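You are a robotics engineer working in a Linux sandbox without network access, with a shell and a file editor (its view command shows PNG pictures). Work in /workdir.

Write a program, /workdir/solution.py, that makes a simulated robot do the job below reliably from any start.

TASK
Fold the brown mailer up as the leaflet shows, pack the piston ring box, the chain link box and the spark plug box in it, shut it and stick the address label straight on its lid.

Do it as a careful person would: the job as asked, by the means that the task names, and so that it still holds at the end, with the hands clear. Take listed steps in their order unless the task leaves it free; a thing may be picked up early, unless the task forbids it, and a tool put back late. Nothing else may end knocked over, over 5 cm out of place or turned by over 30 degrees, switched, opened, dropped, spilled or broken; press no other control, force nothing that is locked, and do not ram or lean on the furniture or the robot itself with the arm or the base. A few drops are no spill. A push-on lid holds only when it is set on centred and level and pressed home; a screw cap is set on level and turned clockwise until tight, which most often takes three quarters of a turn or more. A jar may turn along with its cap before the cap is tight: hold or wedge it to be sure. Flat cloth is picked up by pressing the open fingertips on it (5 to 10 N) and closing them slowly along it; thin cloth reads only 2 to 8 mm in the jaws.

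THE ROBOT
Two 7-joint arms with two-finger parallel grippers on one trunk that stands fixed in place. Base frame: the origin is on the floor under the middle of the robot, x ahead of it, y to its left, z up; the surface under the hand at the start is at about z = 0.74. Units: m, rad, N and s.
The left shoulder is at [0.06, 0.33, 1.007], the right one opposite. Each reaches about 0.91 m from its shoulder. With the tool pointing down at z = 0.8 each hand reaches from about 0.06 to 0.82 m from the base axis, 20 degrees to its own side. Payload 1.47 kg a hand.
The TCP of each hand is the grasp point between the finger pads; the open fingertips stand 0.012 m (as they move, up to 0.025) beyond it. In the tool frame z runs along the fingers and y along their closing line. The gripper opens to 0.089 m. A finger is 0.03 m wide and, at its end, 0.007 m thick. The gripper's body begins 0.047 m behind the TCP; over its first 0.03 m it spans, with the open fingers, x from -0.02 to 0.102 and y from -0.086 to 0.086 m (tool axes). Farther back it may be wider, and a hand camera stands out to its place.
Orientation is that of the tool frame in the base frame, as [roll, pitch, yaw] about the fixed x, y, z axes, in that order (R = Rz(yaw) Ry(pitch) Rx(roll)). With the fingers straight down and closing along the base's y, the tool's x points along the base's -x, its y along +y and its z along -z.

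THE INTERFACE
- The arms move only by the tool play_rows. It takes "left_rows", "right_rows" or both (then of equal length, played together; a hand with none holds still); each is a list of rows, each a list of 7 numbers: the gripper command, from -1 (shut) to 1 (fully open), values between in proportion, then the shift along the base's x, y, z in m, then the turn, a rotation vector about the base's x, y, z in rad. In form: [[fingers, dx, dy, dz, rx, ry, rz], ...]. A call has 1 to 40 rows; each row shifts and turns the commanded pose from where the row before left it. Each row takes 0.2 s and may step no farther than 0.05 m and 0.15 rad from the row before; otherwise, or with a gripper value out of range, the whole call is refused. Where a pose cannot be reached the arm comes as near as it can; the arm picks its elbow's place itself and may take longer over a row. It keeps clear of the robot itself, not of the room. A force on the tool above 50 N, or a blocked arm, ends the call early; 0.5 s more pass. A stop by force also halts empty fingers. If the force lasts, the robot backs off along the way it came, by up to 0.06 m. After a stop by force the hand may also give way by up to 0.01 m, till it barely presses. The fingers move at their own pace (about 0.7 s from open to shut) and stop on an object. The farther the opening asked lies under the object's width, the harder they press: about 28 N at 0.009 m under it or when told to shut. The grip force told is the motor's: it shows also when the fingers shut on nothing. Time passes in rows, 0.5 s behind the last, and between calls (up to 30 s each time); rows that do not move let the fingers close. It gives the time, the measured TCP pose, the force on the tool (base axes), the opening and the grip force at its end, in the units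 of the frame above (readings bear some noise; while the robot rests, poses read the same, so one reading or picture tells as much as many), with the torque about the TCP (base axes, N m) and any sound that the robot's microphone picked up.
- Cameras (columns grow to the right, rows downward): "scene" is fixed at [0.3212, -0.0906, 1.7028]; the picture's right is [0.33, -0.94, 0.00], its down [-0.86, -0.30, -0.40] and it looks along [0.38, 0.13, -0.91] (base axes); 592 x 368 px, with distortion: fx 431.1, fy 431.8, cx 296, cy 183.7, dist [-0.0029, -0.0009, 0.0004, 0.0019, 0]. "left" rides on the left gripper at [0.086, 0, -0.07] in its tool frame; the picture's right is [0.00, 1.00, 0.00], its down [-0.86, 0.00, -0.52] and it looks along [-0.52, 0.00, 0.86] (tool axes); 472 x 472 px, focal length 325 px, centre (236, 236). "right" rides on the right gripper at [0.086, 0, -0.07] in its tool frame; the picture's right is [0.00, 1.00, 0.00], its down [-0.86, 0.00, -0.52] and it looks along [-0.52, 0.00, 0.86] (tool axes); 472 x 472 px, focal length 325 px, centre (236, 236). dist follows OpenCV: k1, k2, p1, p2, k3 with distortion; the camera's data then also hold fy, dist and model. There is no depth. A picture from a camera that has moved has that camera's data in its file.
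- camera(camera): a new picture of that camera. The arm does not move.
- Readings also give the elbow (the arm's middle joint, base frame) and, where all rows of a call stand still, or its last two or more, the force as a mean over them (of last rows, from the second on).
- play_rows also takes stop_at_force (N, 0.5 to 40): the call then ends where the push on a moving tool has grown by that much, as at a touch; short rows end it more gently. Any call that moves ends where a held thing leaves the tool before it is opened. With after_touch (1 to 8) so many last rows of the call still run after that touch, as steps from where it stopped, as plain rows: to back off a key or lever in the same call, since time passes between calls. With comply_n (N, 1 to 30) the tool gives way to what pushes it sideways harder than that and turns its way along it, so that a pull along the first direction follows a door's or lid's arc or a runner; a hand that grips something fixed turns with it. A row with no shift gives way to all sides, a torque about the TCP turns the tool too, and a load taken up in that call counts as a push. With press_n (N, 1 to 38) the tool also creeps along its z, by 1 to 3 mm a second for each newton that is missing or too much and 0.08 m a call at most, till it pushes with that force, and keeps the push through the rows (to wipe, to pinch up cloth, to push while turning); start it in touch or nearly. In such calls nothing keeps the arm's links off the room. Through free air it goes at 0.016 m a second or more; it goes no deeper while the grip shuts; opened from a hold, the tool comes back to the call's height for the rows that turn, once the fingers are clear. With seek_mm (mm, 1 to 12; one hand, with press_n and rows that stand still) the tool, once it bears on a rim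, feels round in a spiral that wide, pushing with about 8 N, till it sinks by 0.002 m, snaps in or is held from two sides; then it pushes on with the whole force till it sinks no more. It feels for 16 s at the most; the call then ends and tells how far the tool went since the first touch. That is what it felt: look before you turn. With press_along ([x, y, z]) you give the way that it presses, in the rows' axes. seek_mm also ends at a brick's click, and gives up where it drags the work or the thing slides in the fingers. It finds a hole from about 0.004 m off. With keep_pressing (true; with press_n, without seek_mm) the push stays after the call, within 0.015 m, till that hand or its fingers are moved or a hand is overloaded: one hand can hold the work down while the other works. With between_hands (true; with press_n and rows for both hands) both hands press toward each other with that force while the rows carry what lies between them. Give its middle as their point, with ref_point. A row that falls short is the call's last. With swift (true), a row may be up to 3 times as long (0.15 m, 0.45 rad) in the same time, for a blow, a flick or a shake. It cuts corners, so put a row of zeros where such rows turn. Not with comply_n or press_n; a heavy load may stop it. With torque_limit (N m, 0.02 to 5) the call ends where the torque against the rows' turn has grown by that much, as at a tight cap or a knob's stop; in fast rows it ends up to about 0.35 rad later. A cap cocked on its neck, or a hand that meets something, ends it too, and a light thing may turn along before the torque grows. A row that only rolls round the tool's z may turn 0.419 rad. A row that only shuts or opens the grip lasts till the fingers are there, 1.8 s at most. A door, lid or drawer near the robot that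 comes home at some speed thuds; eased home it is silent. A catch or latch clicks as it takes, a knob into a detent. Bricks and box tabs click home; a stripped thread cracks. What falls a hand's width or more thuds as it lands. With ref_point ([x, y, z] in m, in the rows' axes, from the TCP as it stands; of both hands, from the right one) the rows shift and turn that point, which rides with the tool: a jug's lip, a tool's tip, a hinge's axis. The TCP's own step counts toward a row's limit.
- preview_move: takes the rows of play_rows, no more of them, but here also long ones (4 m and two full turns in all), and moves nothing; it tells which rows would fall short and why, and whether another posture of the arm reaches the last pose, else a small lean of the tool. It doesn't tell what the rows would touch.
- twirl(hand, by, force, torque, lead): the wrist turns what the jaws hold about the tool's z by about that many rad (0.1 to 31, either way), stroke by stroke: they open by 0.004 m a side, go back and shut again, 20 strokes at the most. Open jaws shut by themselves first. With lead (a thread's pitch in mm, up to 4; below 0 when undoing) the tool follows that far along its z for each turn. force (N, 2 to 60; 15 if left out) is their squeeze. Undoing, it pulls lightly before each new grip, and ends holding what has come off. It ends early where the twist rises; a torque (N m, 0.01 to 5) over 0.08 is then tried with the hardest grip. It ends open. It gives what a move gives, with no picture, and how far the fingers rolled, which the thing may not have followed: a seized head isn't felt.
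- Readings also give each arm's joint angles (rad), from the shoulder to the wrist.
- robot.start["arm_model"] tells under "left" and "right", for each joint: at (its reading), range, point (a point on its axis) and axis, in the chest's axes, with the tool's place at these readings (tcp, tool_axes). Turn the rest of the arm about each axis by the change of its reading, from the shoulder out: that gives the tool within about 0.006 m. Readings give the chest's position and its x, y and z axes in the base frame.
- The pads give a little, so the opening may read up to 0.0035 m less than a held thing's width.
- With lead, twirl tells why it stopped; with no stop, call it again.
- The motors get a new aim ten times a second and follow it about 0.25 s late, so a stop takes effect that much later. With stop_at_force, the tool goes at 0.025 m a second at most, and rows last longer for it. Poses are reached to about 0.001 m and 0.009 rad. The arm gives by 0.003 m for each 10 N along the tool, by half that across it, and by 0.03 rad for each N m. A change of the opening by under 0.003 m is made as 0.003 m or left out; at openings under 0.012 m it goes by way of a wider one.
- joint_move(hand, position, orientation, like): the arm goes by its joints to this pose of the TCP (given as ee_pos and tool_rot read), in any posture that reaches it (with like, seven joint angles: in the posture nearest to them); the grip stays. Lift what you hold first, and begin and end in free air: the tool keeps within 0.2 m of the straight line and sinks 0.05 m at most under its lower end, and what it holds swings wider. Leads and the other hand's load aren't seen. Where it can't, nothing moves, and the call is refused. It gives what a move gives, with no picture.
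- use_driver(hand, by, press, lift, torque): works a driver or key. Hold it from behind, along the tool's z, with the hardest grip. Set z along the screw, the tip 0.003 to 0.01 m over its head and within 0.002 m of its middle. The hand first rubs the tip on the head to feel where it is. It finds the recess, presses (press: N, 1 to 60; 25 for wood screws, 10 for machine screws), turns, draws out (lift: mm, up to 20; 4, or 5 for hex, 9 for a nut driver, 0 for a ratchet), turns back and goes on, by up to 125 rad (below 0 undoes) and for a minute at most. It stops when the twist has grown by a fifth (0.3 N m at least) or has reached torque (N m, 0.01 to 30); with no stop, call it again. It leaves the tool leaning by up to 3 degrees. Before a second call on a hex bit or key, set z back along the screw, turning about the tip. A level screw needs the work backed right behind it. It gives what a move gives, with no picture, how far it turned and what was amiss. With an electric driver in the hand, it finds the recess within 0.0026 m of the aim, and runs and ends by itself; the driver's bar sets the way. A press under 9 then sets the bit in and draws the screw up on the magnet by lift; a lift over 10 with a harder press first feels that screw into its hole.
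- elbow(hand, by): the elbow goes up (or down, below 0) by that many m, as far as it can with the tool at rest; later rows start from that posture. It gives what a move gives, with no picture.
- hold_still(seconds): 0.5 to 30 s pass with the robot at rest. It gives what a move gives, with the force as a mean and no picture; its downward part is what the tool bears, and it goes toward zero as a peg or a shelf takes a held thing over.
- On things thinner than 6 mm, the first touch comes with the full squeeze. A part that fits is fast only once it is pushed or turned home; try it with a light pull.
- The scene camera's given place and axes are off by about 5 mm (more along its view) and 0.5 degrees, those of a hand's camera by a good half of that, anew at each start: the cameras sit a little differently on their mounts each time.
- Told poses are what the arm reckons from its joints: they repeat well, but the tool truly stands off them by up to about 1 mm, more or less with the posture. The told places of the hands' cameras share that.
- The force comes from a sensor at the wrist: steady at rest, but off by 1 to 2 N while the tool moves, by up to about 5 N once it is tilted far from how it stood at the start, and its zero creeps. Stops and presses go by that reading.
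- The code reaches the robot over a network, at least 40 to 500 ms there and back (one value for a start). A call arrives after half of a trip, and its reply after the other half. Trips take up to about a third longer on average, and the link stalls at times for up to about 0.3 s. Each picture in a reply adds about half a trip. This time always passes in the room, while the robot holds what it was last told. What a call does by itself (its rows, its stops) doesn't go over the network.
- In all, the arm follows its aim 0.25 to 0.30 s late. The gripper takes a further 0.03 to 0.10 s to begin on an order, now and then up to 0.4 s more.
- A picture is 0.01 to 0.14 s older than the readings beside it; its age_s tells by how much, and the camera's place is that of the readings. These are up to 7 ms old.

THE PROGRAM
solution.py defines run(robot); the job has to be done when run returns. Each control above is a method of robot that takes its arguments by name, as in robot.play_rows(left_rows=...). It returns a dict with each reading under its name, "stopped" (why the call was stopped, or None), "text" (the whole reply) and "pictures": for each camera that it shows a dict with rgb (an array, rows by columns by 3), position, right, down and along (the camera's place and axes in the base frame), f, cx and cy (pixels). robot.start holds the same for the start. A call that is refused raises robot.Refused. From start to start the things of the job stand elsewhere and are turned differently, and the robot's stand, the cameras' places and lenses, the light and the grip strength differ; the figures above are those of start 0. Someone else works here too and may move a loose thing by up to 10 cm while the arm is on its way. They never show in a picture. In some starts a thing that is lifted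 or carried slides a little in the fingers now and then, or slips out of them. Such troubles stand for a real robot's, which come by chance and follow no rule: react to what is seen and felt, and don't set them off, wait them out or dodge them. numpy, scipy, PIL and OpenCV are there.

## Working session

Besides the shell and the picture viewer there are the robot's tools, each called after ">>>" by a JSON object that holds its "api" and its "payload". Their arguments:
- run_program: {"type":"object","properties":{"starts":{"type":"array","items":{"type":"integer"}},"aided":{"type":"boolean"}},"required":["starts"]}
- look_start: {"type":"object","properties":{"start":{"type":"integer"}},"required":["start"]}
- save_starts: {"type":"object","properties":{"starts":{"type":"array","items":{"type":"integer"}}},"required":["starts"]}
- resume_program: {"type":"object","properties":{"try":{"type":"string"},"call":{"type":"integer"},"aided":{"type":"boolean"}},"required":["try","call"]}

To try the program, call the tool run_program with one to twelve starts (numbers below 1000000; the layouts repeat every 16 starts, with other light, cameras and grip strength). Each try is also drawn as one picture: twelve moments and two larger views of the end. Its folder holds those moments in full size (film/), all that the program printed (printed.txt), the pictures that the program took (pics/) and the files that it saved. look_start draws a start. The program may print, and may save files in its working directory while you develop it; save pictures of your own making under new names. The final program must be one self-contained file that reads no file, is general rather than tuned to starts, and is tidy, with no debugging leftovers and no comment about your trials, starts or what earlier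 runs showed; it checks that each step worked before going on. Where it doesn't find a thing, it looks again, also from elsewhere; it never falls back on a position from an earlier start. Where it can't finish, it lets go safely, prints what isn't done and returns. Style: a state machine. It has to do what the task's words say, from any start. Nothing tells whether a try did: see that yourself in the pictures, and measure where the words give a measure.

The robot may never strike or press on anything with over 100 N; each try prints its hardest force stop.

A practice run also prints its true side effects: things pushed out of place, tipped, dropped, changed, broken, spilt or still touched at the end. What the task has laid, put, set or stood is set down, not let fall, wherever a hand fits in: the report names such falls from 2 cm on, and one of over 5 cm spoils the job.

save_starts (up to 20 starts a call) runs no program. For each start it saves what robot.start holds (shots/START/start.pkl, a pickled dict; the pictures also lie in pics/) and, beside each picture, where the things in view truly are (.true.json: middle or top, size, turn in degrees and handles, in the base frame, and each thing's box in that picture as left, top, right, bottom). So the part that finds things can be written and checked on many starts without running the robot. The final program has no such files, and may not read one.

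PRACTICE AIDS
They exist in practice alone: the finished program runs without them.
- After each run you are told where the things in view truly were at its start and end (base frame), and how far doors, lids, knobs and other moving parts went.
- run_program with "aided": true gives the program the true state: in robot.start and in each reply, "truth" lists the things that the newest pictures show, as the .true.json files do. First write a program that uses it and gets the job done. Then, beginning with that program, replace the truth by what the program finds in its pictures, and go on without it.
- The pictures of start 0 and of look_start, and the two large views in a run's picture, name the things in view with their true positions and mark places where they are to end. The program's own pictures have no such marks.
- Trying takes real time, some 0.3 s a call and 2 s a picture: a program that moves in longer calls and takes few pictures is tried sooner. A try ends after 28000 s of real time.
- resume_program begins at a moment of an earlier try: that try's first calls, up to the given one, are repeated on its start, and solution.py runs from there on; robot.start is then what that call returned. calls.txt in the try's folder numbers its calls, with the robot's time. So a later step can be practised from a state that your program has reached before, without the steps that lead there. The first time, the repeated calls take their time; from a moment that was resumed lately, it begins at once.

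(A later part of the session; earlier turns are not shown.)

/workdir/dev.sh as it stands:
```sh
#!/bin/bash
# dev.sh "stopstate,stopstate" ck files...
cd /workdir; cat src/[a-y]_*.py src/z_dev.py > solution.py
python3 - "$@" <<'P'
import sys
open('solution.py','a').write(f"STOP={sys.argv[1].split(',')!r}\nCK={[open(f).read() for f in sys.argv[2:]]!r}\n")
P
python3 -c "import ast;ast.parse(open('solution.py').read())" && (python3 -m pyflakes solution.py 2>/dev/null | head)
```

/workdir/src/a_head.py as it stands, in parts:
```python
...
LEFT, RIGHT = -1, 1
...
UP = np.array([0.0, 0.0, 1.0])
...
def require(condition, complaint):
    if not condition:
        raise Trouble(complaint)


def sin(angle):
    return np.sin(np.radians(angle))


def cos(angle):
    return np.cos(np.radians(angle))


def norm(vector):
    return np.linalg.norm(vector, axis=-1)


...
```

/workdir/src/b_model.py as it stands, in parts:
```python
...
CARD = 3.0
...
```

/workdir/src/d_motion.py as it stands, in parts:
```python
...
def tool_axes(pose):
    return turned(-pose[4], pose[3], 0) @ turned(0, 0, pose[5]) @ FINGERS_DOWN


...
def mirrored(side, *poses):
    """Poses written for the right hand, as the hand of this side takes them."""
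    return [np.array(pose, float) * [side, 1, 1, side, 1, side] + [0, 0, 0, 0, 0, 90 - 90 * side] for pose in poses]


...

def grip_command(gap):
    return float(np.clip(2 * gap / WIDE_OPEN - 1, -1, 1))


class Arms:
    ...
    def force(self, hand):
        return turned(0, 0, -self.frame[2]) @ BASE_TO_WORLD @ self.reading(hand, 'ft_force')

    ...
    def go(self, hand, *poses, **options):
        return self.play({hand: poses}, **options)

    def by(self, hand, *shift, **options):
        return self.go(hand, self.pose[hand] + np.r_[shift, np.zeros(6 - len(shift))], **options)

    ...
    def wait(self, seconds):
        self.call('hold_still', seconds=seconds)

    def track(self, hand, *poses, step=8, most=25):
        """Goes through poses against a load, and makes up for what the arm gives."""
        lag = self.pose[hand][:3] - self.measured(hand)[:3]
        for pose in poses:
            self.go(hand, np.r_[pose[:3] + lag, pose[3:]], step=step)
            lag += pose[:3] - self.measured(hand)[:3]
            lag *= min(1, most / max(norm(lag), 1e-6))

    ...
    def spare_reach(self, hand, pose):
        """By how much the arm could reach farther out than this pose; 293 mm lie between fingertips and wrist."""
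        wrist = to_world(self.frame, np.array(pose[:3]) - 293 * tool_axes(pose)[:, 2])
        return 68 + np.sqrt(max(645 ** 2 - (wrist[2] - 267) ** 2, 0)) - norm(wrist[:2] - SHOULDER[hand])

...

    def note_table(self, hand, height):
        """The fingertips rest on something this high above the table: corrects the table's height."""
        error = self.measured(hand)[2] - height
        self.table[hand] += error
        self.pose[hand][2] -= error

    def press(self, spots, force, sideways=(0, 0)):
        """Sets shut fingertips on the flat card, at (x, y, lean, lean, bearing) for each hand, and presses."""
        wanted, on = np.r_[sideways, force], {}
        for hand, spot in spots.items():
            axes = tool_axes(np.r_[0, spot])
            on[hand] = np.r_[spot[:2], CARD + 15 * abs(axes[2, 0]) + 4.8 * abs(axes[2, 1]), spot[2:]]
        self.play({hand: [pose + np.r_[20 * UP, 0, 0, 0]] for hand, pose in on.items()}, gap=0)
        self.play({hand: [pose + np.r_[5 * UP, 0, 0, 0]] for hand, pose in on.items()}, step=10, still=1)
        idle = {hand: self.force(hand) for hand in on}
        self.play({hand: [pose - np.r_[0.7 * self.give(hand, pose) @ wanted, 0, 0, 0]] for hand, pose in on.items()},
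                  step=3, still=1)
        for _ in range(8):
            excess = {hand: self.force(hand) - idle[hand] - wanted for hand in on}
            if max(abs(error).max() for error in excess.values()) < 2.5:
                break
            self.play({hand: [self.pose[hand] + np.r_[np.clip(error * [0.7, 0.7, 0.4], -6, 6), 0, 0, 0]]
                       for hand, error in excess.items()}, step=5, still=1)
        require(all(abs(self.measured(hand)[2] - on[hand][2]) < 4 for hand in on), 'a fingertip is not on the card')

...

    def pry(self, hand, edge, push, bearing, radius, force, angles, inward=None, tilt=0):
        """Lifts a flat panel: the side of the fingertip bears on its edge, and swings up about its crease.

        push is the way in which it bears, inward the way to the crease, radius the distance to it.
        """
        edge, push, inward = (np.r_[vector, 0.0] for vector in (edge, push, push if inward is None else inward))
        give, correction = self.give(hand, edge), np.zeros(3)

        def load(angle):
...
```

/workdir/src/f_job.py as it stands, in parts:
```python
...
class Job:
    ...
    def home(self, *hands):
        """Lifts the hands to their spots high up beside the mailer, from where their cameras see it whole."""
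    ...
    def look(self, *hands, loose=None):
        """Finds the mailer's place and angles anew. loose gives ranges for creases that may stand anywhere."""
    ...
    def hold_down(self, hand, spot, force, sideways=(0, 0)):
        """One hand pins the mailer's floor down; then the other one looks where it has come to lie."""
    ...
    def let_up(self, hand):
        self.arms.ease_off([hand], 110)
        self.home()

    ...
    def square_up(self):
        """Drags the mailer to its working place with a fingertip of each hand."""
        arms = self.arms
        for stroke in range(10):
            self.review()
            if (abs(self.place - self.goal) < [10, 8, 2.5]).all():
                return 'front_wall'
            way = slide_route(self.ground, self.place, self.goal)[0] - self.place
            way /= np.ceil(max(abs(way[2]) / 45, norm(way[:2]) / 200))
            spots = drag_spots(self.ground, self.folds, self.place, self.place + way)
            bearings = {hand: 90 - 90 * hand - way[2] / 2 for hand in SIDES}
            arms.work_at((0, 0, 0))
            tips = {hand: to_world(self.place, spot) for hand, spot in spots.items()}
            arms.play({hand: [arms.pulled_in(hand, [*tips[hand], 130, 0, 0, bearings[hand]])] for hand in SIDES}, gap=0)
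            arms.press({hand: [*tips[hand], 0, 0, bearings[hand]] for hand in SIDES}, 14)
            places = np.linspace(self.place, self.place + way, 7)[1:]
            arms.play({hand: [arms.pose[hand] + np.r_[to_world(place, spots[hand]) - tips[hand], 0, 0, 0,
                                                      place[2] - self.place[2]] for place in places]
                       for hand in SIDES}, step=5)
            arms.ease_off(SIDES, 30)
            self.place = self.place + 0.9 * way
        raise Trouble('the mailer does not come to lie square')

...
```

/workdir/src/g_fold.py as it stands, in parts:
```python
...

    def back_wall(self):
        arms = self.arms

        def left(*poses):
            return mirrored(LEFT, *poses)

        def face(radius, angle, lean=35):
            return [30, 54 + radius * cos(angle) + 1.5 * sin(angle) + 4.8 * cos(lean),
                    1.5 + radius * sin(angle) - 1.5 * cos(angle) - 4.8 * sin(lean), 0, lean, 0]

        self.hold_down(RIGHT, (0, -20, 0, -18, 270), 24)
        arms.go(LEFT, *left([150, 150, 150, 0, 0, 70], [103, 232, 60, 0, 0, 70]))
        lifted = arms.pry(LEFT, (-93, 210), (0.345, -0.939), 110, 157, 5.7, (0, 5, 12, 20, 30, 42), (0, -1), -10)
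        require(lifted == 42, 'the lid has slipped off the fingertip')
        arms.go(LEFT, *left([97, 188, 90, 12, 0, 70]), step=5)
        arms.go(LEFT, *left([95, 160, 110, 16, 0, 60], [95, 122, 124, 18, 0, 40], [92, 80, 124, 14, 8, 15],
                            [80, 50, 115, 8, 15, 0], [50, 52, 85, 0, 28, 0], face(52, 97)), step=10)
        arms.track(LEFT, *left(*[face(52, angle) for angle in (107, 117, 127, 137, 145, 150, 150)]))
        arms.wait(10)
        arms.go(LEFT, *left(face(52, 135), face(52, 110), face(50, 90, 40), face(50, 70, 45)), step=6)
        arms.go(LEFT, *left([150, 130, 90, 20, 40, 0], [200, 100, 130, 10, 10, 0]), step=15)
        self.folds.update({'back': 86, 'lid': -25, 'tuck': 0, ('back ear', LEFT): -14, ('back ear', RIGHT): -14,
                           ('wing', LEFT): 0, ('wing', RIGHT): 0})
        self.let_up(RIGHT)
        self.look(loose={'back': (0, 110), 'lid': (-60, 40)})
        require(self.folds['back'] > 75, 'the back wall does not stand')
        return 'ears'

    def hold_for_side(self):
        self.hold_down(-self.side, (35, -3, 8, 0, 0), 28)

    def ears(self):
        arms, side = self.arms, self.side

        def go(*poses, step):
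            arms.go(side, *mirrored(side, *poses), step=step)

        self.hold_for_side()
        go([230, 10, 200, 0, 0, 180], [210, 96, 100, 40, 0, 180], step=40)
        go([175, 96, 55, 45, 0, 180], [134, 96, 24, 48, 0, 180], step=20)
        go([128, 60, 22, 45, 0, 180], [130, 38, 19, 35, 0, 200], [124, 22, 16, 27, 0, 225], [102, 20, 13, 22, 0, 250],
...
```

```bash
cd /workdir && sed -n '/STATE back_wall/,$p' runs/084_start3/trace.txt | cut -c1-190; echo; tail -14 runs/084_start2/trace.txt | cut -c1-190; echo; tail -14 runs/084_start0/trace.txt | cut -c1-190
```

```text
STATE back_wall 144
145 t344 back_wall:1131/hold_down:905 L[-175 11 250|0 0 -0|g0] R[70 -9 178|-0 -0 -1|g0] M 1 1 0 0 FR=88 Lfr=-15 Rfr=-15  
146 t345 back_wall:1131/hold_down:905 L[-175 11 250|0 0 0|g0] R[0 -20 130|-0 -0 -1|g0] M 1 1 0 0 FR=88 Lfr=-15 Rfr=-15  
  LOOK (-1,) err -0.3 -0.1 -0.2 FR=88/88 Lfr=-15/-15 Rfr=-15/-15 cpu0.5
148 t348 hold_down:909/press:624 L[-175 11 250|1 1 0|g0] R[1 -20 28|-1 0 -1|g0] M 0 0 0 0 FR=88 Lfr=-15 Rfr=-15  
149 t350 hold_down:909/press:625 L[-175 11 250|0 1 0|g0] R[0 -20 13|-0 -0 -1|g0] M 0 0 0 0 FR=88 Lfr=-15 Rfr=-15  
150 t352 hold_down:909/press:627 L[-175 11 250|1 1 0|g0] R[2 -22 7|1 -0 14|g0] M 0 0 0 0 FR=86 Lfr=-15 Rfr=-15  
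151 t353 hold_down:909/press:633 L[-175 11 250|1 1 0|g0] R[2 -22 7|3 -2 21|g0] M 0 0 0 0 FR=86 Lfr=-15 Rfr=-15  
152 t354 hold_down:909/press:633 L[-175 11 250|0 1 0|g0] R[2 -22 7|-0 0 20|g0] M 0 0 0 0 FR=86 Lfr=-15 Rfr=-15  
153 t356 hold_down:909/press:633 L[-175 11 250|0 1 0|g0] R[2 -22 7|0 -0 22|g0] M 0 0 0 0 FR=86 Lfr=-15 Rfr=-15  
  LOOK (-1,) err -0.3 -0.2 -0.2 FR=86/86 Lfr=-15/-15 Rfr=-15/-15 cpu0.5
155 t361 back_wall:1132 L[-103 232 60|-0 0 -0|g0] R[2 -22 7|-0 -0 22|g0] M 0 0 0 0 FR=86 Lfr=-15 Rfr=-15  
156 t362 back_wall:1133/pry:666 L[-101 231 14|1 1 1|g0] R[2 -22 7|-0 -0 22|g0] M 0 0 0 0 FR=86 Lfr=-15 Rfr=-15  
157 t364 back_wall:1133/pry:667 L[-101 232 5|0 0 -0|g0] R[2 -22 7|0 -0 22|g0] M 0 0 0 0 FR=86 Lfr=-15 Rfr=-15  
158 t366 back_wall:1133/pry:669 L[-101 231 0|-0 -1 4|g0] R[2 -22 7|0 -0 22|g0] M 0 0 0 0 FR=86 Lfr=-15 Rfr=-15  
159 t368 back_wall:1133/pry:672 L[-99 224 -0|-1 6 1|g0] R[2 -22 7|0 -0 22|g0] M 0 0 0 0 FR=86 Lfr=-15 Rfr=-15  
160 t370 back_wall:1133/pry:682 L[-99 223 12|-2 7 -0|g0] R[2 -22 7|0 -1 22|g0] M 0 -1 0 0 BA=3 FR=86 LI=2 Lfr=-15 Rfr=-15  
161 t372 back_wall:1133/pry:682 L[-99 221 31|-1 6 0|g0] R[2 -22 7|1 -2 22|g0] M 0 -1 0 0 BA=8 FR=86 LI=6 Lfr=-15 Lwi=2 Rfr=-15  
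162 t375 back_wall:1133/pry:682 L[-99 214 52|-1 6 0|g0] R[2 -22 7|0 -2 22|g0] M 0 -1 0 0 BA=13 FR=86 LI=10 Lfr=-15 Lwi=4 Rfr=-15  
163 t378 back_wall:1133/pry:682 L[-99 203 76|-2 5 1|g0] R[2 -22 7|0 -2 23|g0] M 0 -1 0 0 BA=21 FR=86 LI=13 Lfr=-15 Lwi=6 Rfr=-15  
164 t381 back_wall:1133/pry:682 L[-99 183 104|-1 6 2|g0] R[2 -22 7|0 -2 22|g0] M 0 -1 0 0 BA=34 FR=86 LI=14 Lfr=-15 Lwi=6 Rfr=-15  
165 t382 back_wall:1135 L[-99 192 93|-1 6 3|g0] R[2 -22 7|0 -2 23|g0] M 0 -1 0 0 BA=30 FR=86 LI=12 Lfr=-15 Lwi=3 Rfr=-15  
166 t389 back_wall:1136 L[-30 53 51|0 0 0|g0] R[2 -22 7|0 -3 23|g0] M 0 -1 0 0 BA=8 FR=86 LI=8 Lfr=-15 Rfr=-15  
167 t390 back_wall:1138/track:578 L[-29 44 48|0 0 0|g0] R[2 -22 7|0 -2 22|g0] M 0 -1 0 0 BA=8 FR=86 LI=8 Lfr=-15 Rfr=-15  
168 t392 back_wall:1138/track:578 L[-30 36 46|-0 -0 -0|g0] R[2 -22 7|1 -2 23|g0] M 0 -1 0 0 BA=8 FR=86 LI=8 Lfr=-15 Rfr=-15  
169 t393 back_wall:1138/track:578 L[-30 27 42|0 0 0|g0] R[2 -22 7|0 -2 22|g0] M 0 -1 0 0 BA=8 FR=86 LI=8 Lfr=-15 Rfr=-15  
170 t394 back_wall:1138/track:578 L[-31 21 35|0 -0 -0|g0] R[2 -22 7|0 -2 22|g0] M 0 -1 0 0 BA=8 FR=86 LI=8 Lfr=-15 Rfr=-15  
171 t395 back_wall:1138/track:578 L[-29 17 31|0 0 0|g0] R[2 -22 7|0 -2 23|g0] M 0 -1 0 0 BA=8 FR=86 LI=8 Lfr=-15 Rfr=-15  
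172 t396 back_wall:1138/track:578 L[-30 13 25|-0 1 -0|g0] R[2 -22 7|0 -2 22|g0] M 0 -1 0 0 BA=8 FR=86 LI=8 Lfr=-15 Rfr=-15  
173 t398 back_wall:1138/track:578 L[-30 14 27|-0 0 -0|g0] R[2 -22 7|0 -2 22|g0] M 0 -1 0 0 BA=8 FR=86 LI=8 Lfr=-15 Rfr=-15  
174 t408 back_wall:1139/wait:572 L[-30 14 27|0 0 -0|g0] R[1 -22 7|0 -2 22|g0] M 0 -1 0 0 BA=8 FR=86 LI=8 Lfr=-15 Rfr=-15  
175 t412 back_wall:1140 L[-30 76 44|-0 0 -0|g0] R[1 -22 7|0 -1 22|g0] M 0 -1 0 0 BA=8 FR=86 LI=8 Lfr=-15 Rfr=-15  
176 t417 back_wall:1141 L[-200 101 130|1 0 0|g0] R[1 -22 7|0 -2 22|g0] M 0 -1 0 0 BA=8 FR=86 LI=8 Lfr=-15 Rfr=-15  
177 t419 let_up:917/ease_off:639 L[-200 101 130|0 0 0|g0] R[2 -22 8|-0 -0 -1|g0] M 0 -1 0 0 BA=8 FR=86 LI=8 Lfr=-15 Rfr=-15  
178 t421 let_up:917/ease_off:640 L[-200 101 130|1 0 0|g0] R[2 -22 118|-0 0 -1|g0] M 0 0 0 9 BA=9 FR=85 LI=8 Lfr=-15 Rfr=-15  
179 t431 let_up:918/home:869 L[-175 10 250|0 0 0|g0] R[175 10 250|-0 -0 -1|g0] M 0 0 0 9 BA=9 FR=85 LI=8 Lfr=-15 Rfr=-15  
180 t432 let_up:918/home:869 L[-175 10 250|0 0 -0|g0] R[175 10 250|-0 -0 -1|g0] M 0 0 0 9 BA=9 FR=85 LI=8 Lfr=-15 Rfr=-15  
  LOOK () err -0.7 -1.1 -0.2 FR=91/85 Lfr=-18/-15 Rfr=-14/-15 BA=0/9 LI=8/8 TU=0/0 Lba=-0/0 Rba=1/0 Lwi=-1/-1 Rwi=0/0 cpu1.6
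TROUBLE the back wall does not stand

88 t188 square_up:984/press:633 L[-50 329 4|-2 -1 14|g0] R[189 420 3|-1 -0 13|g0] M 140 335 2 0  
89 t196 square_up:986 L[-195 418 4|4 -3 15|g0] R[48 502 3|4 -2 13|g0] M 21 413 0 0  
90 t197 square_up:989/ease_off:639 L[-195 419 5|0 0 0|g0] R[47 502 3|-0 1 1|g0] M 20 413 0 0  
91 t198 square_up:989/ease_off:640 L[-195 418 36|-0 -0 0|g0] R[48 502 33|-0 1 0|g0] M 21 413 0 0  
92 t200 review:898/home:869 L[-175 10 251|-0 0 0|g0] R[175 10 250|-0 1 -0|g0] M 11 1 -0 0  
93 t202 home:872/straighte:589 L[-175 10 251|-0 -0 0|g0] R[175 10 250|-0 1 -0|g0] M 11 1 -0 0  joint_move
  LOOK () err -0.0 0.1 0.2 cpu0.6
96 t205 square_up:983 L[-168 412 131|-0 -0 0|g0] R[71 328 130|-0 1 -0|g0] M 21 413 0 0  
97 t206 square_up:984/press:624 L[-169 412 23|-0 -0 0|g0] R[71 328 23|-0 1 0|g0] M 21 413 0 0  
98 t208 square_up:984/press:625 L[-168 412 8|-0 0 0|g0] R[71 328 8|-0 1 0|g0] M 21 413 0 0  
99 t209 square_up:984/press:627 L[-170 411 4|-1 -1 10|g0] R[72 327 3|-0 0 8|g0] M 21 413 0 0  
100 t210 square_up:984/press:633 L[-170 411 4|-1 -1 14|g0] R[72 327 3|1 -1 13|g0] M 21 413 0 0  
101 t212 square_up:986 L[-184 415 4|-0 0 0|g0] R[57 332 3|-0 0 1|g0] M 7 417 0 0 stopped in row 6 (right hand): the force on the tool passed  
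TROUBLE a move was cut short (stopped in row 6 (right hand): the force on the tool passed its limit at 50 N (the readings are from after the stop); the commanded pose is now the measured one

101 t230 hold_down:909/press:633 L[-175 12 250|0 0 -0|g0] R[1 -21 8|3 -3 22|g0] M -0 1 -0 0 FR=87 Lfr=-17 Rfr=-17  
102 t231 hold_down:909/press:633 L[-175 12 250|0 -0 -0|g0] R[1 -21 8|-1 1 21|g0] M -0 1 1 0 FR=87 Lfr=-17 Rfr=-17  
103 t232 hold_down:909/press:633 L[-175 12 250|0 -0 -0|g0] R[1 -21 8|0 -1 23|g0] M -0 1 1 0 FR=87 Lfr=-17 Rfr=-17  
  LOOK (-1,) err -0.1 -1.0 -0.8 FR=87/87 Lfr=-10/-17 Rfr=-10/-17 cpu0.5
105 t236 back_wall:1132 L[-104 232 60|0 0 -1|g0] R[1 -21 8|0 -1 23|g0] M 0 1 1 0 FR=87 Lfr=-17 Rfr=-17  
106 t238 back_wall:1133/pry:666 L[-102 232 15|0 -0 -1|g0] R[1 -21 8|0 -1 23|g0] M 0 1 1 0 FR=87 Lfr=-17 Rfr=-17  
107 t240 back_wall:1133/pry:667 L[-102 231 5|0 -0 -1|g0] R[1 -21 8|1 -1 23|g0] M 0 1 1 0 FR=87 Lfr=-17 Rfr=-17  
108 t241 back_wall:1133/pry:669 L[-102 232 -0|-0 -2 4|g0] R[1 -21 8|0 -1 23|g0] M 0 1 1 0 FR=87 Lfr=-17 Rfr=-17  
109 t243 back_wall:1133/pry:672 L[-100 225 0|-1 7 0|g0] R[1 -21 8|0 -1 24|g0] M 0 1 1 0 FR=87 Lfr=-17 Rfr=-17  
110 t245 back_wall:1133/pry:682 L[-101 224 13|-2 7 -0|g0] R[1 -22 8|1 -1 23|g0] M 0 -0 1 0 BA=3 FR=87 LI=2 Lfr=-17 Rfr=-17  
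111 t247 back_wall:1133/pry:682 L[-100 221 31|-1 5 -0|g0] R[1 -21 8|1 -3 24|g0] M 0 -0 1 0 BA=7 FR=88 LI=6 Lfr=-17 Lwi=2 Rfr=-17  
112 t249 back_wall:1133/pry:682 L[-100 215 52|-2 5 0|g0] R[1 -21 8|2 -3 24|g0] M 0 -0 1 1 BA=12 FR=88 LI=10 Lfr=-17 Lwi=3 Rfr=-17  
113 t252 back_wall:1133/pry:682 L[-97 201 76|0 -0 -0|g0] R[1 -21 8|2 -2 24|g0] M 0 -0 1 0 FR=87 Lfr=-17 Rfr=-17  
TROUBLE the lid has slipped off the fingertip
```

```bash
cd /workdir
python3 - <<'P'
import re
s=open('src/d_motion.py').read()
a=s.index('    def pry(self')
s=s[:a]+'''    def pry(self, hand, edge, push, bearing, radius, force, angles, inward=None, lean=(0, 0), pace=3.5):
        """Lifts a panel from the first of the angles on: the side of the finger bears on its edge and swings up.

        edge is where the flat panel ends, push the way in which the finger bears on it, inward the way to the
        crease and radius the distance to that. Tells the last of the angles at which the panel was still felt.
        """
        edge, push, inward = (np.r_[vector, 0.0] for vector in (edge, push, push if inward is None else inward))
        give, correction, rest = self.give(hand, edge), np.zeros(3), angles[0]
        depth = min(radius * sin(rest), 30)

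        def load(angle):
            return -force * (push + (push @ inward) * (inward * (cos(angle) - 1) - UP * sin(angle)))

        def pose(angle, off=0, up=0):
            tip = edge + radius * ((1 - cos(angle)) * inward + sin(angle) * UP) - (15 + off) * push
            tip += 0 if off else correction - give @ load(angle)
            tip[2] = min(tip[2] - 0.5, radius * (1.3 * sin(angle) - 0.3 * sin(rest)) - 0.3) - depth
            pose = self.leaned_in(hand, [*tip, np.interp(angle, (rest, angles[-1]), lean), 0, bearing], depth)
            pose[2] = max(pose[2], corner_drop(pose) - 0.8) + up
            return pose

        def bearing_force(angle):
            felt, swing = self.force(hand) - idle, inward * sin(angle) + UP * cos(angle)
            error = felt - load(angle)
            change = 0.8 * give @ (error - (error @ swing) * swing)
            correction[:] += change * min(1, 4 / max(norm(change), 1e-6))
            return felt @ load(angle) / force

        self.go(hand, pose(rest, 9, 15 + depth), gap=0)
        self.go(hand, pose(rest, 9, 4.5), step=8, still=1)
        idle = self.force(hand)
        if depth < 30:
            self.go(hand, pose(rest, 9, -2), step=2, still=1)
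            if (self.force(hand) - idle)[2] > 1.5:
                self.note_table(hand, corner_drop(self.pose[hand]))
        self.go(hand, pose(rest, 9, 0.2), pose(rest, 2, -0.3), pose(rest), step=3, still=1)
        for attempt in range(6):
            if bearing_force(rest) > 0.8 * force:
                break
            require(attempt < 5, 'the fingertip does not meet the edge')
            correction[2] = 0
            self.go(hand, pose(rest), step=3, still=1)
        for start, end in zip(angles, angles[1:]):
            count = int(np.radians(end - start) * radius / pace) + 2
            self.go(hand, *[pose(angle) for angle in np.linspace(start, end, count)[1:]], step=pace + 2)
            if bearing_force(end) < 0.2 * force:
                return start
        return angles[-1]
'''
s=s.replace('''def grip_command(gap):''','''def corner_drop(pose):
    """How far the lowest corner of the shut fingertips lies under their middle."""
    return abs(tool_axes(pose)[2, :2]) @ [15, 4.8]


def grip_command(gap):''')
s=s.replace('''        wanted, on = np.r_[sideways, force], {}
        for hand, spot in spots.items():
            axes = tool_axes(np.r_[0, spot])
            on[hand] = np.r_[spot[:2], CARD + 15 * abs(axes[2, 0]) + 4.8 * abs(axes[2, 1]), spot[2:]]
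''','''        wanted = np.r_[sideways, force]
        on = {hand: np.r_[spot[:2], CARD + corner_drop(np.r_[0, spot]), spot[2:]] for hand, spot in spots.items()}
''')
s=s.replace('''    def note_table(self''','''    def leaned_in(self, hand, pose, about=0):
        """The pose, leaning toward the robot if it is out of reach; the point this far up the fingers stays."""
        pose = np.array(pose, float)
        while self.spare_reach(hand, pose) < 4 and pose[4] > -45:
            pose += [0, about * sin(1), 0, 0, -1, 0]
        return pose

    def note_table(self''')
open('src/d_motion.py','w').write(s)

s=open('src/g_fold.py').read()
a=s.index('    def back_wall(self)'); b=s.index('    def hold_for_side')
s=s[:a]+'''    def back_wall(self):
        """Lifts the lid by a wing till the finger can get at the tuck flap's end, and swings the wall up by that."""
        arms = self.arms

        def left(*poses):
            return [arms.leaned_in(LEFT, pose) for pose in mirrored(LEFT, *poses)]

        def behind_flap(angle, depth, lean):
            return [35, 69 + 223 * cos(angle) + 1.5 * sin(angle), 1.5 + 223 * sin(angle) - depth, lean, 0, 90]

        def behind_wall(radius, angle, lean=35):
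            return [30, 54 + radius * cos(angle) + 1.5 * sin(angle) + 4.8 * cos(lean),
                    1.5 + radius * sin(angle) - 1.5 * cos(angle) - 4.8 * sin(lean), 0, lean, 0]

        def raised():
            """The angle and the distance at which the tuck flap's end stands from the wall's crease."""
            angles = np.cumsum([self.folds.get(name, 0) for name in ('back', 'lid', 'tuck')])
            y, z = np.array([cos(angles), sin(angles)]) @ [63.2, 104.4, 56.1]
            return max(np.degrees(np.arctan2(z, y)), 0), np.hypot(y, z)

        self.hold_down(RIGHT, (0, -20, 0, -18, 270), 24)
        for attempt in range(4):
            if raised()[0] > 7:
                break
            require(attempt < 3, 'the lid does not stay up')
            arms.go(LEFT, *left([150, 150, 150, 0, 0, 70], [103, 232, 70, 0, 0, 70]), step=45)
            arms.pry(LEFT, (-93, 210), (0.345, -0.939), 110, 157, 5.7, (raised()[0], 25, 42, 58), (0, -1), (0, -13), 8)
            arms.by(LEFT, -60, 10, 10, step=10)
            self.folds = {'back': 10, 'lid': 3, 'tuck': 0, ('back ear', LEFT): 0, ('back ear', RIGHT): 0,
                          ('wing', LEFT): 0, ('wing', RIGHT): 0, **self.folds}
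            self.home(LEFT)
            self.look(LEFT, loose={'back': (0, 60)})
        angle, radius = raised()
        arms.go(LEFT, *left([150, 200, 230, 10, 0, 90], np.add(behind_flap(angle, -40, 15), [0, 15, 0, 0, 0, 0])), step=45)
        if angle < 36:
            lifted = arms.pry(LEFT, (-35, 54 + radius), (0, -1), 90, radius, 4, np.linspace(angle, 42, 5),
                              lean=(-15, -10), pace=6)
            require(lifted == 42, 'the tuck flap has slipped off the finger')
        else:
            arms.go(LEFT, *left(np.add(behind_flap(angle, 40, 10), [0, 15, 0, 0, 0, 0])), step=15)
        sweep = [behind_flap(*stop) for stop in ((55, 50, 5), (70, 60, 0), (88, 62, 0)) if stop[0] > angle]
        arms.go(LEFT, *left(*sweep, [30, 50, 130, 0, 15, 70], [30, 52, 85, 0, 30, 30], behind_wall(52, 97)), step=14)
        arms.track(LEFT, *left(*[behind_wall(52, angle) for angle in (107, 117, 127, 137, 145, 150, 150)]))
        arms.wait(10)
        arms.go(LEFT, *left(*[behind_wall(*stop) for stop in ((52, 135), (52, 110), (50, 90, 40), (50, 70, 45))]), step=6)
        arms.go(LEFT, *left([150, 130, 90, 20, 40, 0], [200, 100, 130, 10, 10, 0]), step=15)
        self.folds.update({'back': 86, 'lid': -25, ('back ear', LEFT): -14, ('back ear', RIGHT): -14})
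        self.let_up(RIGHT)
        self.look(loose={'back': (0, 110), 'lid': (-60, 40)})
        require(self.folds['back'] > 75, 'the back wall does not stand')
        return 'ears'

'''+s[b:]
open('src/g_fold.py','w').write(s)
P
sed -i 's/< \[10, 8, 2.5\]/< [14, 8, 2.5]/' src/f_job.py
./dev.sh side_wall runs/084_start13/ck_0118_back_wall.b64 runs/084_start0/ck_0094_back_wall.b64 runs/084_start3/ck_0144_back_wall.b64
cat > t.sh <<'E'
#!/bin/bash
# t.sh [pattern] : tail of the newest trace
d=$(ls -td /workdir/runs/*/ | head -1); [ -n "$2" ] && d=/workdir/runs/$2
echo $d; sed -n "/${1:-STATE}/,\$p" $d/trace.txt | sed -E 's/ t[0-9]+ / /; s/-0\b/0/g' | cut -c1-${W:-175}
E
chmod +x t.sh
```

```text
(no output)
```

>>> {"api": "resume_program", "payload": {"try": "084_start0", "call": 94, "aided": true}}

```text
start 0: the program ran to its end; ended at 408 s after 78 calls; force stops 0; side effects: parcel is still touched; picture: runs/085_start0/film.png
truly, at the start (base frame, m): brown mailer middle [0.573, 0.088, 0.741], turned -115.0 degrees; piston ring box middle [0.814, 0.246, 0.748], turned -128.0 degrees; brown mailer inside top [0.576, 0.086, 0.743], turned -115.0 degrees; chain link box middle [0.562, 0.331, 0.748], turned 168.0 degrees; spark plug box middle [0.79, 0.338, 0.75], turned 3.0 degrees; address label middle [0.71, -0.266, 0.815], turned -100.0 degrees; new cylinder barrel middle [0.54, 0.478, 0.778], turned -90.0 degrees; new cylinder head middle [0.667, 0.478, 0.766], turned -90.0 degrees; brown mailer left front ear middle [0.543, 0.224, 0.741], turned to -0.0 degrees (shut 90.0, open 0.0); new camshaft middle [0.53, 0.626, 0.768], turned -90.0 degrees; brown mailer right inner wall middle [0.492, -0.086, 0.741], turned to 0.0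 degrees (shut 90.0, open 0.0); brown mailer left inner wall middle [0.653, 0.261, 0.741], turned to 0.0 degrees (shut 90.0, open 0.0); brown mailer right wall top middle [0.506, -0.055, 0.741], turned to 0.0 degrees (shut 90.0, open 0.0); brown mailer left wall top middle [0.639, 0.23, 0.741], turned to 0.0 degrees (shut 90.0, open 0.0); brown mailer right outer wall middle [0.521, -0.024, 0.741], turned to -0.0 degrees (shut 90.0, open 0.0); brown mailer left outer wall middle [0.624, 0.199, 0.741], turned to -0.0 degrees (shut 90.0, open 0.0)
truly, at the end (base frame, m): brown mailer middle [0.493, 0.008, 0.741], turned -92.0 degrees; piston ring box middle [0.814, 0.246, 0.748], turned -128.0 degrees; brown mailer inside top [0.497, 0.007, 0.743], turned -92.0 degrees; chain link box middle [0.562, 0.331, 0.748], turned 168.0 degrees; spark plug box middle [0.79, 0.338, 0.75], turned 3.0 degrees; address label middle [0.71, -0.266, 0.815], turned -100.0 degrees; brown mailer front wall middle [0.436, 0.009, 0.773], turned to 84.4 degrees (shut 90.0, open 0.0); brown mailer back wall middle [0.552, 0.006, 0.773], turned to 81.0 degrees (shut 90.0, open 0.0); brown mailer left outer wall middle [0.497, 0.13, 0.742], turned to 0.1 degrees (shut 90.0, open 0.0); brown mailer left front ear middle [0.432, 0.119, 0.771], turned to -19.1 degrees (shut 90.0, open 0.0); brown mailer left back ear middle [0.569, 0.112, 0.769], turned to -36.6 degrees (shut 90.0, open 0.0); brown mailer left wall top middle [0.498, 0.165, 0.742], turned to -0.1 degrees (shut 90.0, open 0.0); brown mailer lid middle [0.593, 0.005, 0.842], turned to -34.1 degrees (shut 90.0, open 0.0); brown mailer right back ear middle [0.526, -0.079, 0.775], turned to 93.1 degrees (shut 90.0, open 0.0); brown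 mailer right front ear middle [0.458, -0.08, 0.774], turned to 87.1 degrees (shut 90.0, open 0.0); brown mailer left lid wing middle [0.596, 0.107, 0.842], turned to 0.7 degrees (shut 90.0, open 0.0)
truly, parts that move: brown mailer left front ear turns from 90 (shut) to 0 (open) degrees: -0 at the start, -39.6 to 0.1 on the way, -19.1 at the end; brown mailer right inner wall turns from 90 (shut) to 0 (open) degrees: 0 at the start, 0 to 0 on the way, -0 at the end; brown mailer left inner wall turns from 90 (shut) to 0 (open) degrees: 0 at the start, 0 to 0.2 on the way, 0.1 at the end; brown mailer right wall top turns from 90 (shut) to 0 (open) degrees: 0 at the start, 0 to 0.2 on the way, 0.2 at the end; brown mailer left wall top turns from 90 (shut) to 0 (open) degrees: 0 at the start, -0.2 to 0 on the way, -0.1 at the end; brown mailer right outer wall turns from 90 (shut) to 0 (open) degrees: -0 at the start, -0 to -0 on the way, -0 at the end; brown mailer left outer wall turns from 90 (shut) to 0 (open) degrees: -0 at the start, -0 to 0.1 on the way, 0.1 at the end; brown mailer back wall turns from 90 (shut) to 0 (open) degrees: -0 at the start, -0.1 to 157.9 on the way, 81 at the end
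ears@149 side_wall@172
```

```bash
cd /workdir && ./t.sh "pry" | sed -E 's/R\[1 -2[0-9] [0-9]\|/R[/; s/(Lfr|Rfr)=-1[0-9]//g'
```

```text
/workdir/runs/085_start0/
106 back_wall:1160/pry:680 L[-102 232 15|0 0 -1|g0] R[1 -1 23|g0] M 0 1 1 0 FR=87    
107 back_wall:1160/pry:681 L[-102 232 4|0 0 0|g0] R[1 0 23|g0] M 0 1 1 0 FR=87    
108 back_wall:1160/pry:684 L[-102 233 0|0 0 2|g0] R[1 -1 24|g0] M 0 1 1 0 FR=87    
109 back_wall:1160/pry:687 L[-100 224 1|-2 8 0|g0] R[1 -2 24|g0] M 0 0 1 0 FR=87    
110 back_wall:1160/pry:696 L[-98 206 64|0 0 0|g0] R[1 -1 23|g0] M 0 0 1 0 FR=87    
111 back_wall:1161 L[-158 217 75|0 0 0|g0] R[2 -2 24|g0] M 0 0 1 0 FR=87    
112 back_wall:1164/home:882 L[-176 10 250|0 0 0|g0] R[0 -1 23|g0] M 0 0 1 0 FR=87    
  LOOK (-1,) err 0.1 0.1 0.4 BA=-1/0 LI=1/0 TU=1/1 Lba=0/0 Rba=0/0 Lwi=2/1 Rwi=0/0 FR=87/87 /-19 /-19 cpu0.6
114 back_wall:1159 L[-104 232 71|0 0 0|g0] R[0 -1 23|g0] M 0 0 0 0 FR=87    
115 back_wall:1160/pry:680 L[-102 233 15|0 0 0|g0] R[0 -1 23|g0] M 0 0 0 0 FR=87    
116 back_wall:1160/pry:681 L[-102 232 4|0 0 0|g0] R[0 -1 23|g0] M 0 0 0 0 FR=87    
117 back_wall:1160/pry:684 L[-102 233 1|0 -1 3|g0] R[0 -1 23|g0] M 0 0 0 0 FR=87    
118 back_wall:1160/pry:687 L[-100 224 0|-1 7 0|g0] R[0 -2 24|g0] M 0 0 0 0 FR=87    
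119 back_wall:1160/pry:696 L[-100 210 65|-2 6 0|g0] R[0 -22 8|2 -3 25|g0] M 0 0 0 1 BA=15 FR=88 LI=13  Lwi=4   
120 back_wall:1160/pry:696 L[-100 183 104|-1 4 1|g0] R[0 -22 8|0 -2 24|g0] M 0 0 0 0 BA=33 FR=87 LI=14  Lwi=6   
121 back_wall:1160/pry:696 L[-98 148 130|-1 1 1|g0] R[0 -22 8|0 -1 22|g0] M 0 0 0 1 BA=51 FR=88 LI=12  Lwi=6   
122 back_wall:1161 L[-158 157 140|0 0 0|g0] R[0 -22 8|0 -2 23|g0] M 0 0 0 0 BA=14 FR=87 LI=12    
123 back_wall:1164/home:882 L[-176 9 250|0 0 0|g0] R[0 -22 8|0 -1 23|g0] M 0 0 0 0 BA=14 FR=87 LI=12    
  LOOK (-1,) err 0.4 0.5 0.2 BA=13/14 LI=0/12 TU=1/1 Lba=0/0 Rba=0/0 Lwi=2/1 Rwi=0/0 FR=87/87 /-19 /-19 cpu0.9
125 back_wall:1167 L[-36 303 92|0 -1 0|g0] R[0 -1 23|g0] M 0 1 0 0 BA=14 FR=87    
126 back_wall:1169/pry:680 L[-35 304 63|0 -1 0|g0] R[0 -1 23|g0] M 0 1 0 0 BA=14 FR=87    
127 back_wall:1169/pry:681 L[-36 304 22|0 -1 0|g0] R[0 -1 23|g0] M 0 1 0 0 BA=14 FR=87    
128 back_wall:1169/pry:687 L[-38 294 22|0 8 3|g0] R[0 -2 24|g0] M -1 0 0 0 BA=15 FR=87    
129 back_wall:1169/pry:696 L[-37 287 47|0 3 1|g0] R[0 -2 23|g0] M -1 0 0 0 BA=20 FR=87    
130 back_wall:1169/pry:696 L[-37 273 73|-1 2 1|g0] R[0 -1 23|g0] M -1 0 0 0 BA=26 FR=87 LI=2    
131 back_wall:1169/pry:696 L[-38 257 96|-1 2 1|g0] R[0 -2 24|g0] M -1 0 0 0 BA=32 FR=87 LI=4    
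132 back_wall:1169/pry:696 L[-38 238 118|0 1 1|g0] R[0 -1 23|g0] M -1 0 0 0 BA=38 FR=88 LI=7   TU=2  
133 back_wall:1175 L[-31 53 51|0 2 0|g0] R[0 -1 23|g0] M -1 0 0 0 BA=97 FR=88    
134 back_wall:1176/track:583 L[-31 45 49|-2 3 0|g0] R[0 -1 22|g0] M -1 0 0 0 BA=105 FR=88    
135 back_wall:1176/track:583 L[-31 37 46|-3 5 0|g0] R[0 -1 23|g0] M -1 0 0 0 BA=114 FR=88 LI=-3    
136 back_wall:1176/track:583 L[-31 31 44|-2 9 3|g0] R[0 -1 23|g0] M -1 0 0 0 BA=121 FR=88 LI=-13    
137 back_wall:1176/track:583 L[-30 21 37|-3 9 5|g0] R[1 -2 24|g0] M -1 0 0 0 BA=134 FR=88 LI=-36    
138 back_wall:1176/track:583 L[-30 19 34|-4 10 12|g0] R[0 -2 24|g0] M -1 0 0 0 BA=138 FR=88 LI=-43 Lba=-6  Rba=-6   
139 back_wall:1176/track:583 L[-30 15 30|-6 9 20|g0] R[0 -2 23|g0] M -1 0 0 0 BA=144 FR=87 LI=-52 Lba=-19  Rba=-19   
140 back_wall:1176/track:583 L[-30 14 28|-7 9 20|g0] R[1 -2 23|g0] M -1 0 0 0 BA=148 FR=87 LI=-57 Lba=-29  Rba=-29   
141 back_wall:1177/wait:577 L[-30 10 21|-5 6 11|g0] R[1 -2 24|g0] M 0 0 0 0 BA=158 FR=88 LI=-70 Lba=-68  Rba=-68   
142 back_wall:1178 L[-31 76 45|-1 0 -1|g0] R[0 -1 23|g0] M 0 0 0 0 BA=106 FR=88 LI=-33 Lba=-37  Rba=-68   
143 back_wall:1179 L[-201 99 130|0 -1 0|g0] R[0 -1 22|g0] M 0 0 0 0 BA=89 FR=88 LI=-32 Lba=-37  Rba=-37   
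144 let_up:930/ease_off:649 L[-201 100 130|0 0 0|g0] R[2 -22 9|0 0 0|g0] M 0 0 0 0 BA=89 FR=88 LI=-32 Lba=-37  Rba=-37   
145 let_up:930/ease_off:650 L[-201 100 130|0 0 0|g0] R[2 -21 119|0 0 0|g0] M 0 0 0 0 BA=89 FR=88 LI=-32 Lba=-37  Rba=-37   
146 let_up:931/home:882 L[-176 10 249|0 0 0|g0] R[176 10 250|-1 0 0|g0] M 0 0 0 0 BA=89 FR=88 LI=-32 Lba=-37  Rba=-37   
147 let_up:931/home:882 L[-176 10 249|0 0 0|g0] R[175 10 250|-1 0 0|g0] M 0 0 0 0 BA=89 FR=88 LI=-32 Lba=-37  Rba=-37   
  LOOK () err 0.1 0.3 0.5 BA=91/89 LI=-34/-32 TU=2/1 Lba=-35/-37 Rba=-36/-37 Lwi=2/1 Rwi=0/0 FR=87/88 /-19 /-19 cpu1.3
STATE ears 149
150 hold_for_:1187/hold_down:918 L[-35 -3 130|0 0 0|g0] R[175 8 250|-1 0 0|g0] M 0 0 0 0 BA=89 FR=88 LI=-32 Lba=-37  Rba=-37   
  LOOK (1,) err 0.3 2.2 0.2 BA=90/89 LI=-32/-32 TU=1/1 Lba=-35/-37 Rba=-35/-37 Lwi=2/1 Rwi=1/0 FR=87/88 /-19 /-19 cpu0.7
152 hold_down:922/press:634 L[-36 -2 25|0 0 0|g0] R[175 8 250|-1 0 0|g0] M 0 -2 0 0 BA=89 FR=88 LI=-32 Lba=-37  Rba=-37   
153 hold_down:922/press:635 L[-36 -2 10|0 -1 0|g0] R[175 8 250|-1 0 0|g0] M 0 -2 0 0 BA=89 FR=88 LI=-32 Lba=-37  Rba=-37   
154 hold_down:922/press:637 L[-37 -4 4|0 -2 14|g0] R[175 8 250|-1 0 0|g0] M -1 -2 0 0 BA=89 FR=88 LI=-32 Lba=-37  Rba=-37   
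155 hold_down:922/press:643 L[-37 -4 4|-2 -5 23|g0] R[175 8 250|-1 0 0|g0] M 0 -2 0 0 BA=89 FR=88 LI=-32 Lba=-37  Rba=-37   
156 hold_down:922/press:643 L[-37 -4 4|0 -1 24|g0] R[175 8 250|-1 0 0|g0] M 0 -2 0 0 BA=89 FR=88 LI=-32 Lba=-37  Rba=-37   
157 hold_down:922/press:643 L[-37 -4 4|-1 -1 27|g0] R[175 8 250|-1 0 0|g0] M 0 -2 0 0 BA=89 FR=88 LI=-32 Lba=-37  Rba=-37   
  LOOK (1,) err 0.3 2.3 0.2 BA=90/89 LI=-31/-32 TU=1/1 Lba=-35/-37 Rba=-35/-37 Lwi=2/1 Rwi=1/0 FR=87/88 /-19 /-19 cpu0.5
159 ears:1196 L[-37 -5 4|-1 -2 27|g0] R[210 96 101|0 0 0|g0] M 0 -2 0 0 BA=89 FR=88 LI=-32 Lba=-37  Rba=-37   
160 ears:1197 L[-37 -5 4|-1 -1 27|g0] R[134 96 24|0 0 0|g0] M 0 -2 0 0 BA=89 FR=88 LI=-32 Lba=-37  Rba=-37   
161 ears:1198 L[-37 -5 4|-1 -2 27|g0] R[103 19 13|0 0 0|g0] M -1 -4 -1 0 BA=92 FR=88 LI=-32 Lba=-37  Rba=85   
162 ears:1200 L[-37 -5 4|-1 -2 28|g0] R[61 23 12|0 -1 0|g0] M -1 -4 -1 0 BA=83 FR=88 LI=-32 Lba=-37  Rba=158   
163 ears:1201/wait:577 L[-37 -5 4|-1 -2 28|g0] R[61 22 12|0 0 0|g0] M -1 -4 -1 0 BA=81 FR=88 LI=-32 Lba=-37  Rba=156   
164 ears:1202 L[-37 -5 4|-1 -2 28|g0] R[135 -10 19|-1 0 0|g0] M -1 -4 -1 0 BA=81 FR=88 LI=-32 Lba=-37  Rba=93   
165 ears:1204 L[-37 -5 4|-1 -2 27|g0] R[126 -99 14|0 0 0|g0] M -1 -4 -1 0 BA=81 FR=88 LI=-32 Lba=-37  Rba=93   
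166 ears:1205 L[-37 -5 4|-1 -2 28|g0] R[101 -20 14|1 1 0|g0] M -1 -4 -1 0 BA=81 FR=87 LI=-32 Lba=-37  Rba=93 Rfr=88  
167 ears:1207 L[-37 -5 4|-1 -2 28|g0] R[61 -23 13|0 0 0|g0] M -1 -4 -1 0 BA=81 FR=84 LI=-32 Lba=-37  Rba=93 Rfr=148  
168 ears:1208/wait:577 L[-37 -5 4|-1 -2 27|g0] R[61 -23 12|0 1 0|g0] M -1 -4 -1 0 BA=81 FR=84 LI=-32 Lba=-37  Rba=93 Rfr=148  
169 ears:1209 L[-37 -5 4|-1 -2 28|g0] R[136 -11 21|0 0 0|g0] M -1 -4 -1 0 BA=81 FR=84 LI=-32 Lba=-37  Rba=93 Rfr=87  
170 ears:1212/home:882 L[-37 -5 4|-1 -2 27|g0] R[175 10 250|0 0 0|g0] M -1 -4 -1 0 BA=81 FR=84 LI=-34 Lba=-37  Rba=93 Rfr=87  
171 ears:1212/home:882 L[-37 -5 4|-1 -2 27|g0] R[176 10 251|0 0 0|g0] M -1 -4 -1 0 BA=81 FR=84 LI=-34 Lba=-37  Rba=93 Rfr=87  
  LOOK (1,) err 0.5 1.9 0.1 BA=81/81 LI=-33/-34 TU=1/1 Lba=-35/-37 Rba=90/93 Lwi=2/1 Rwi=1/0 FR=87/84 /-19 Rfr=90/87 cpu1.0
```

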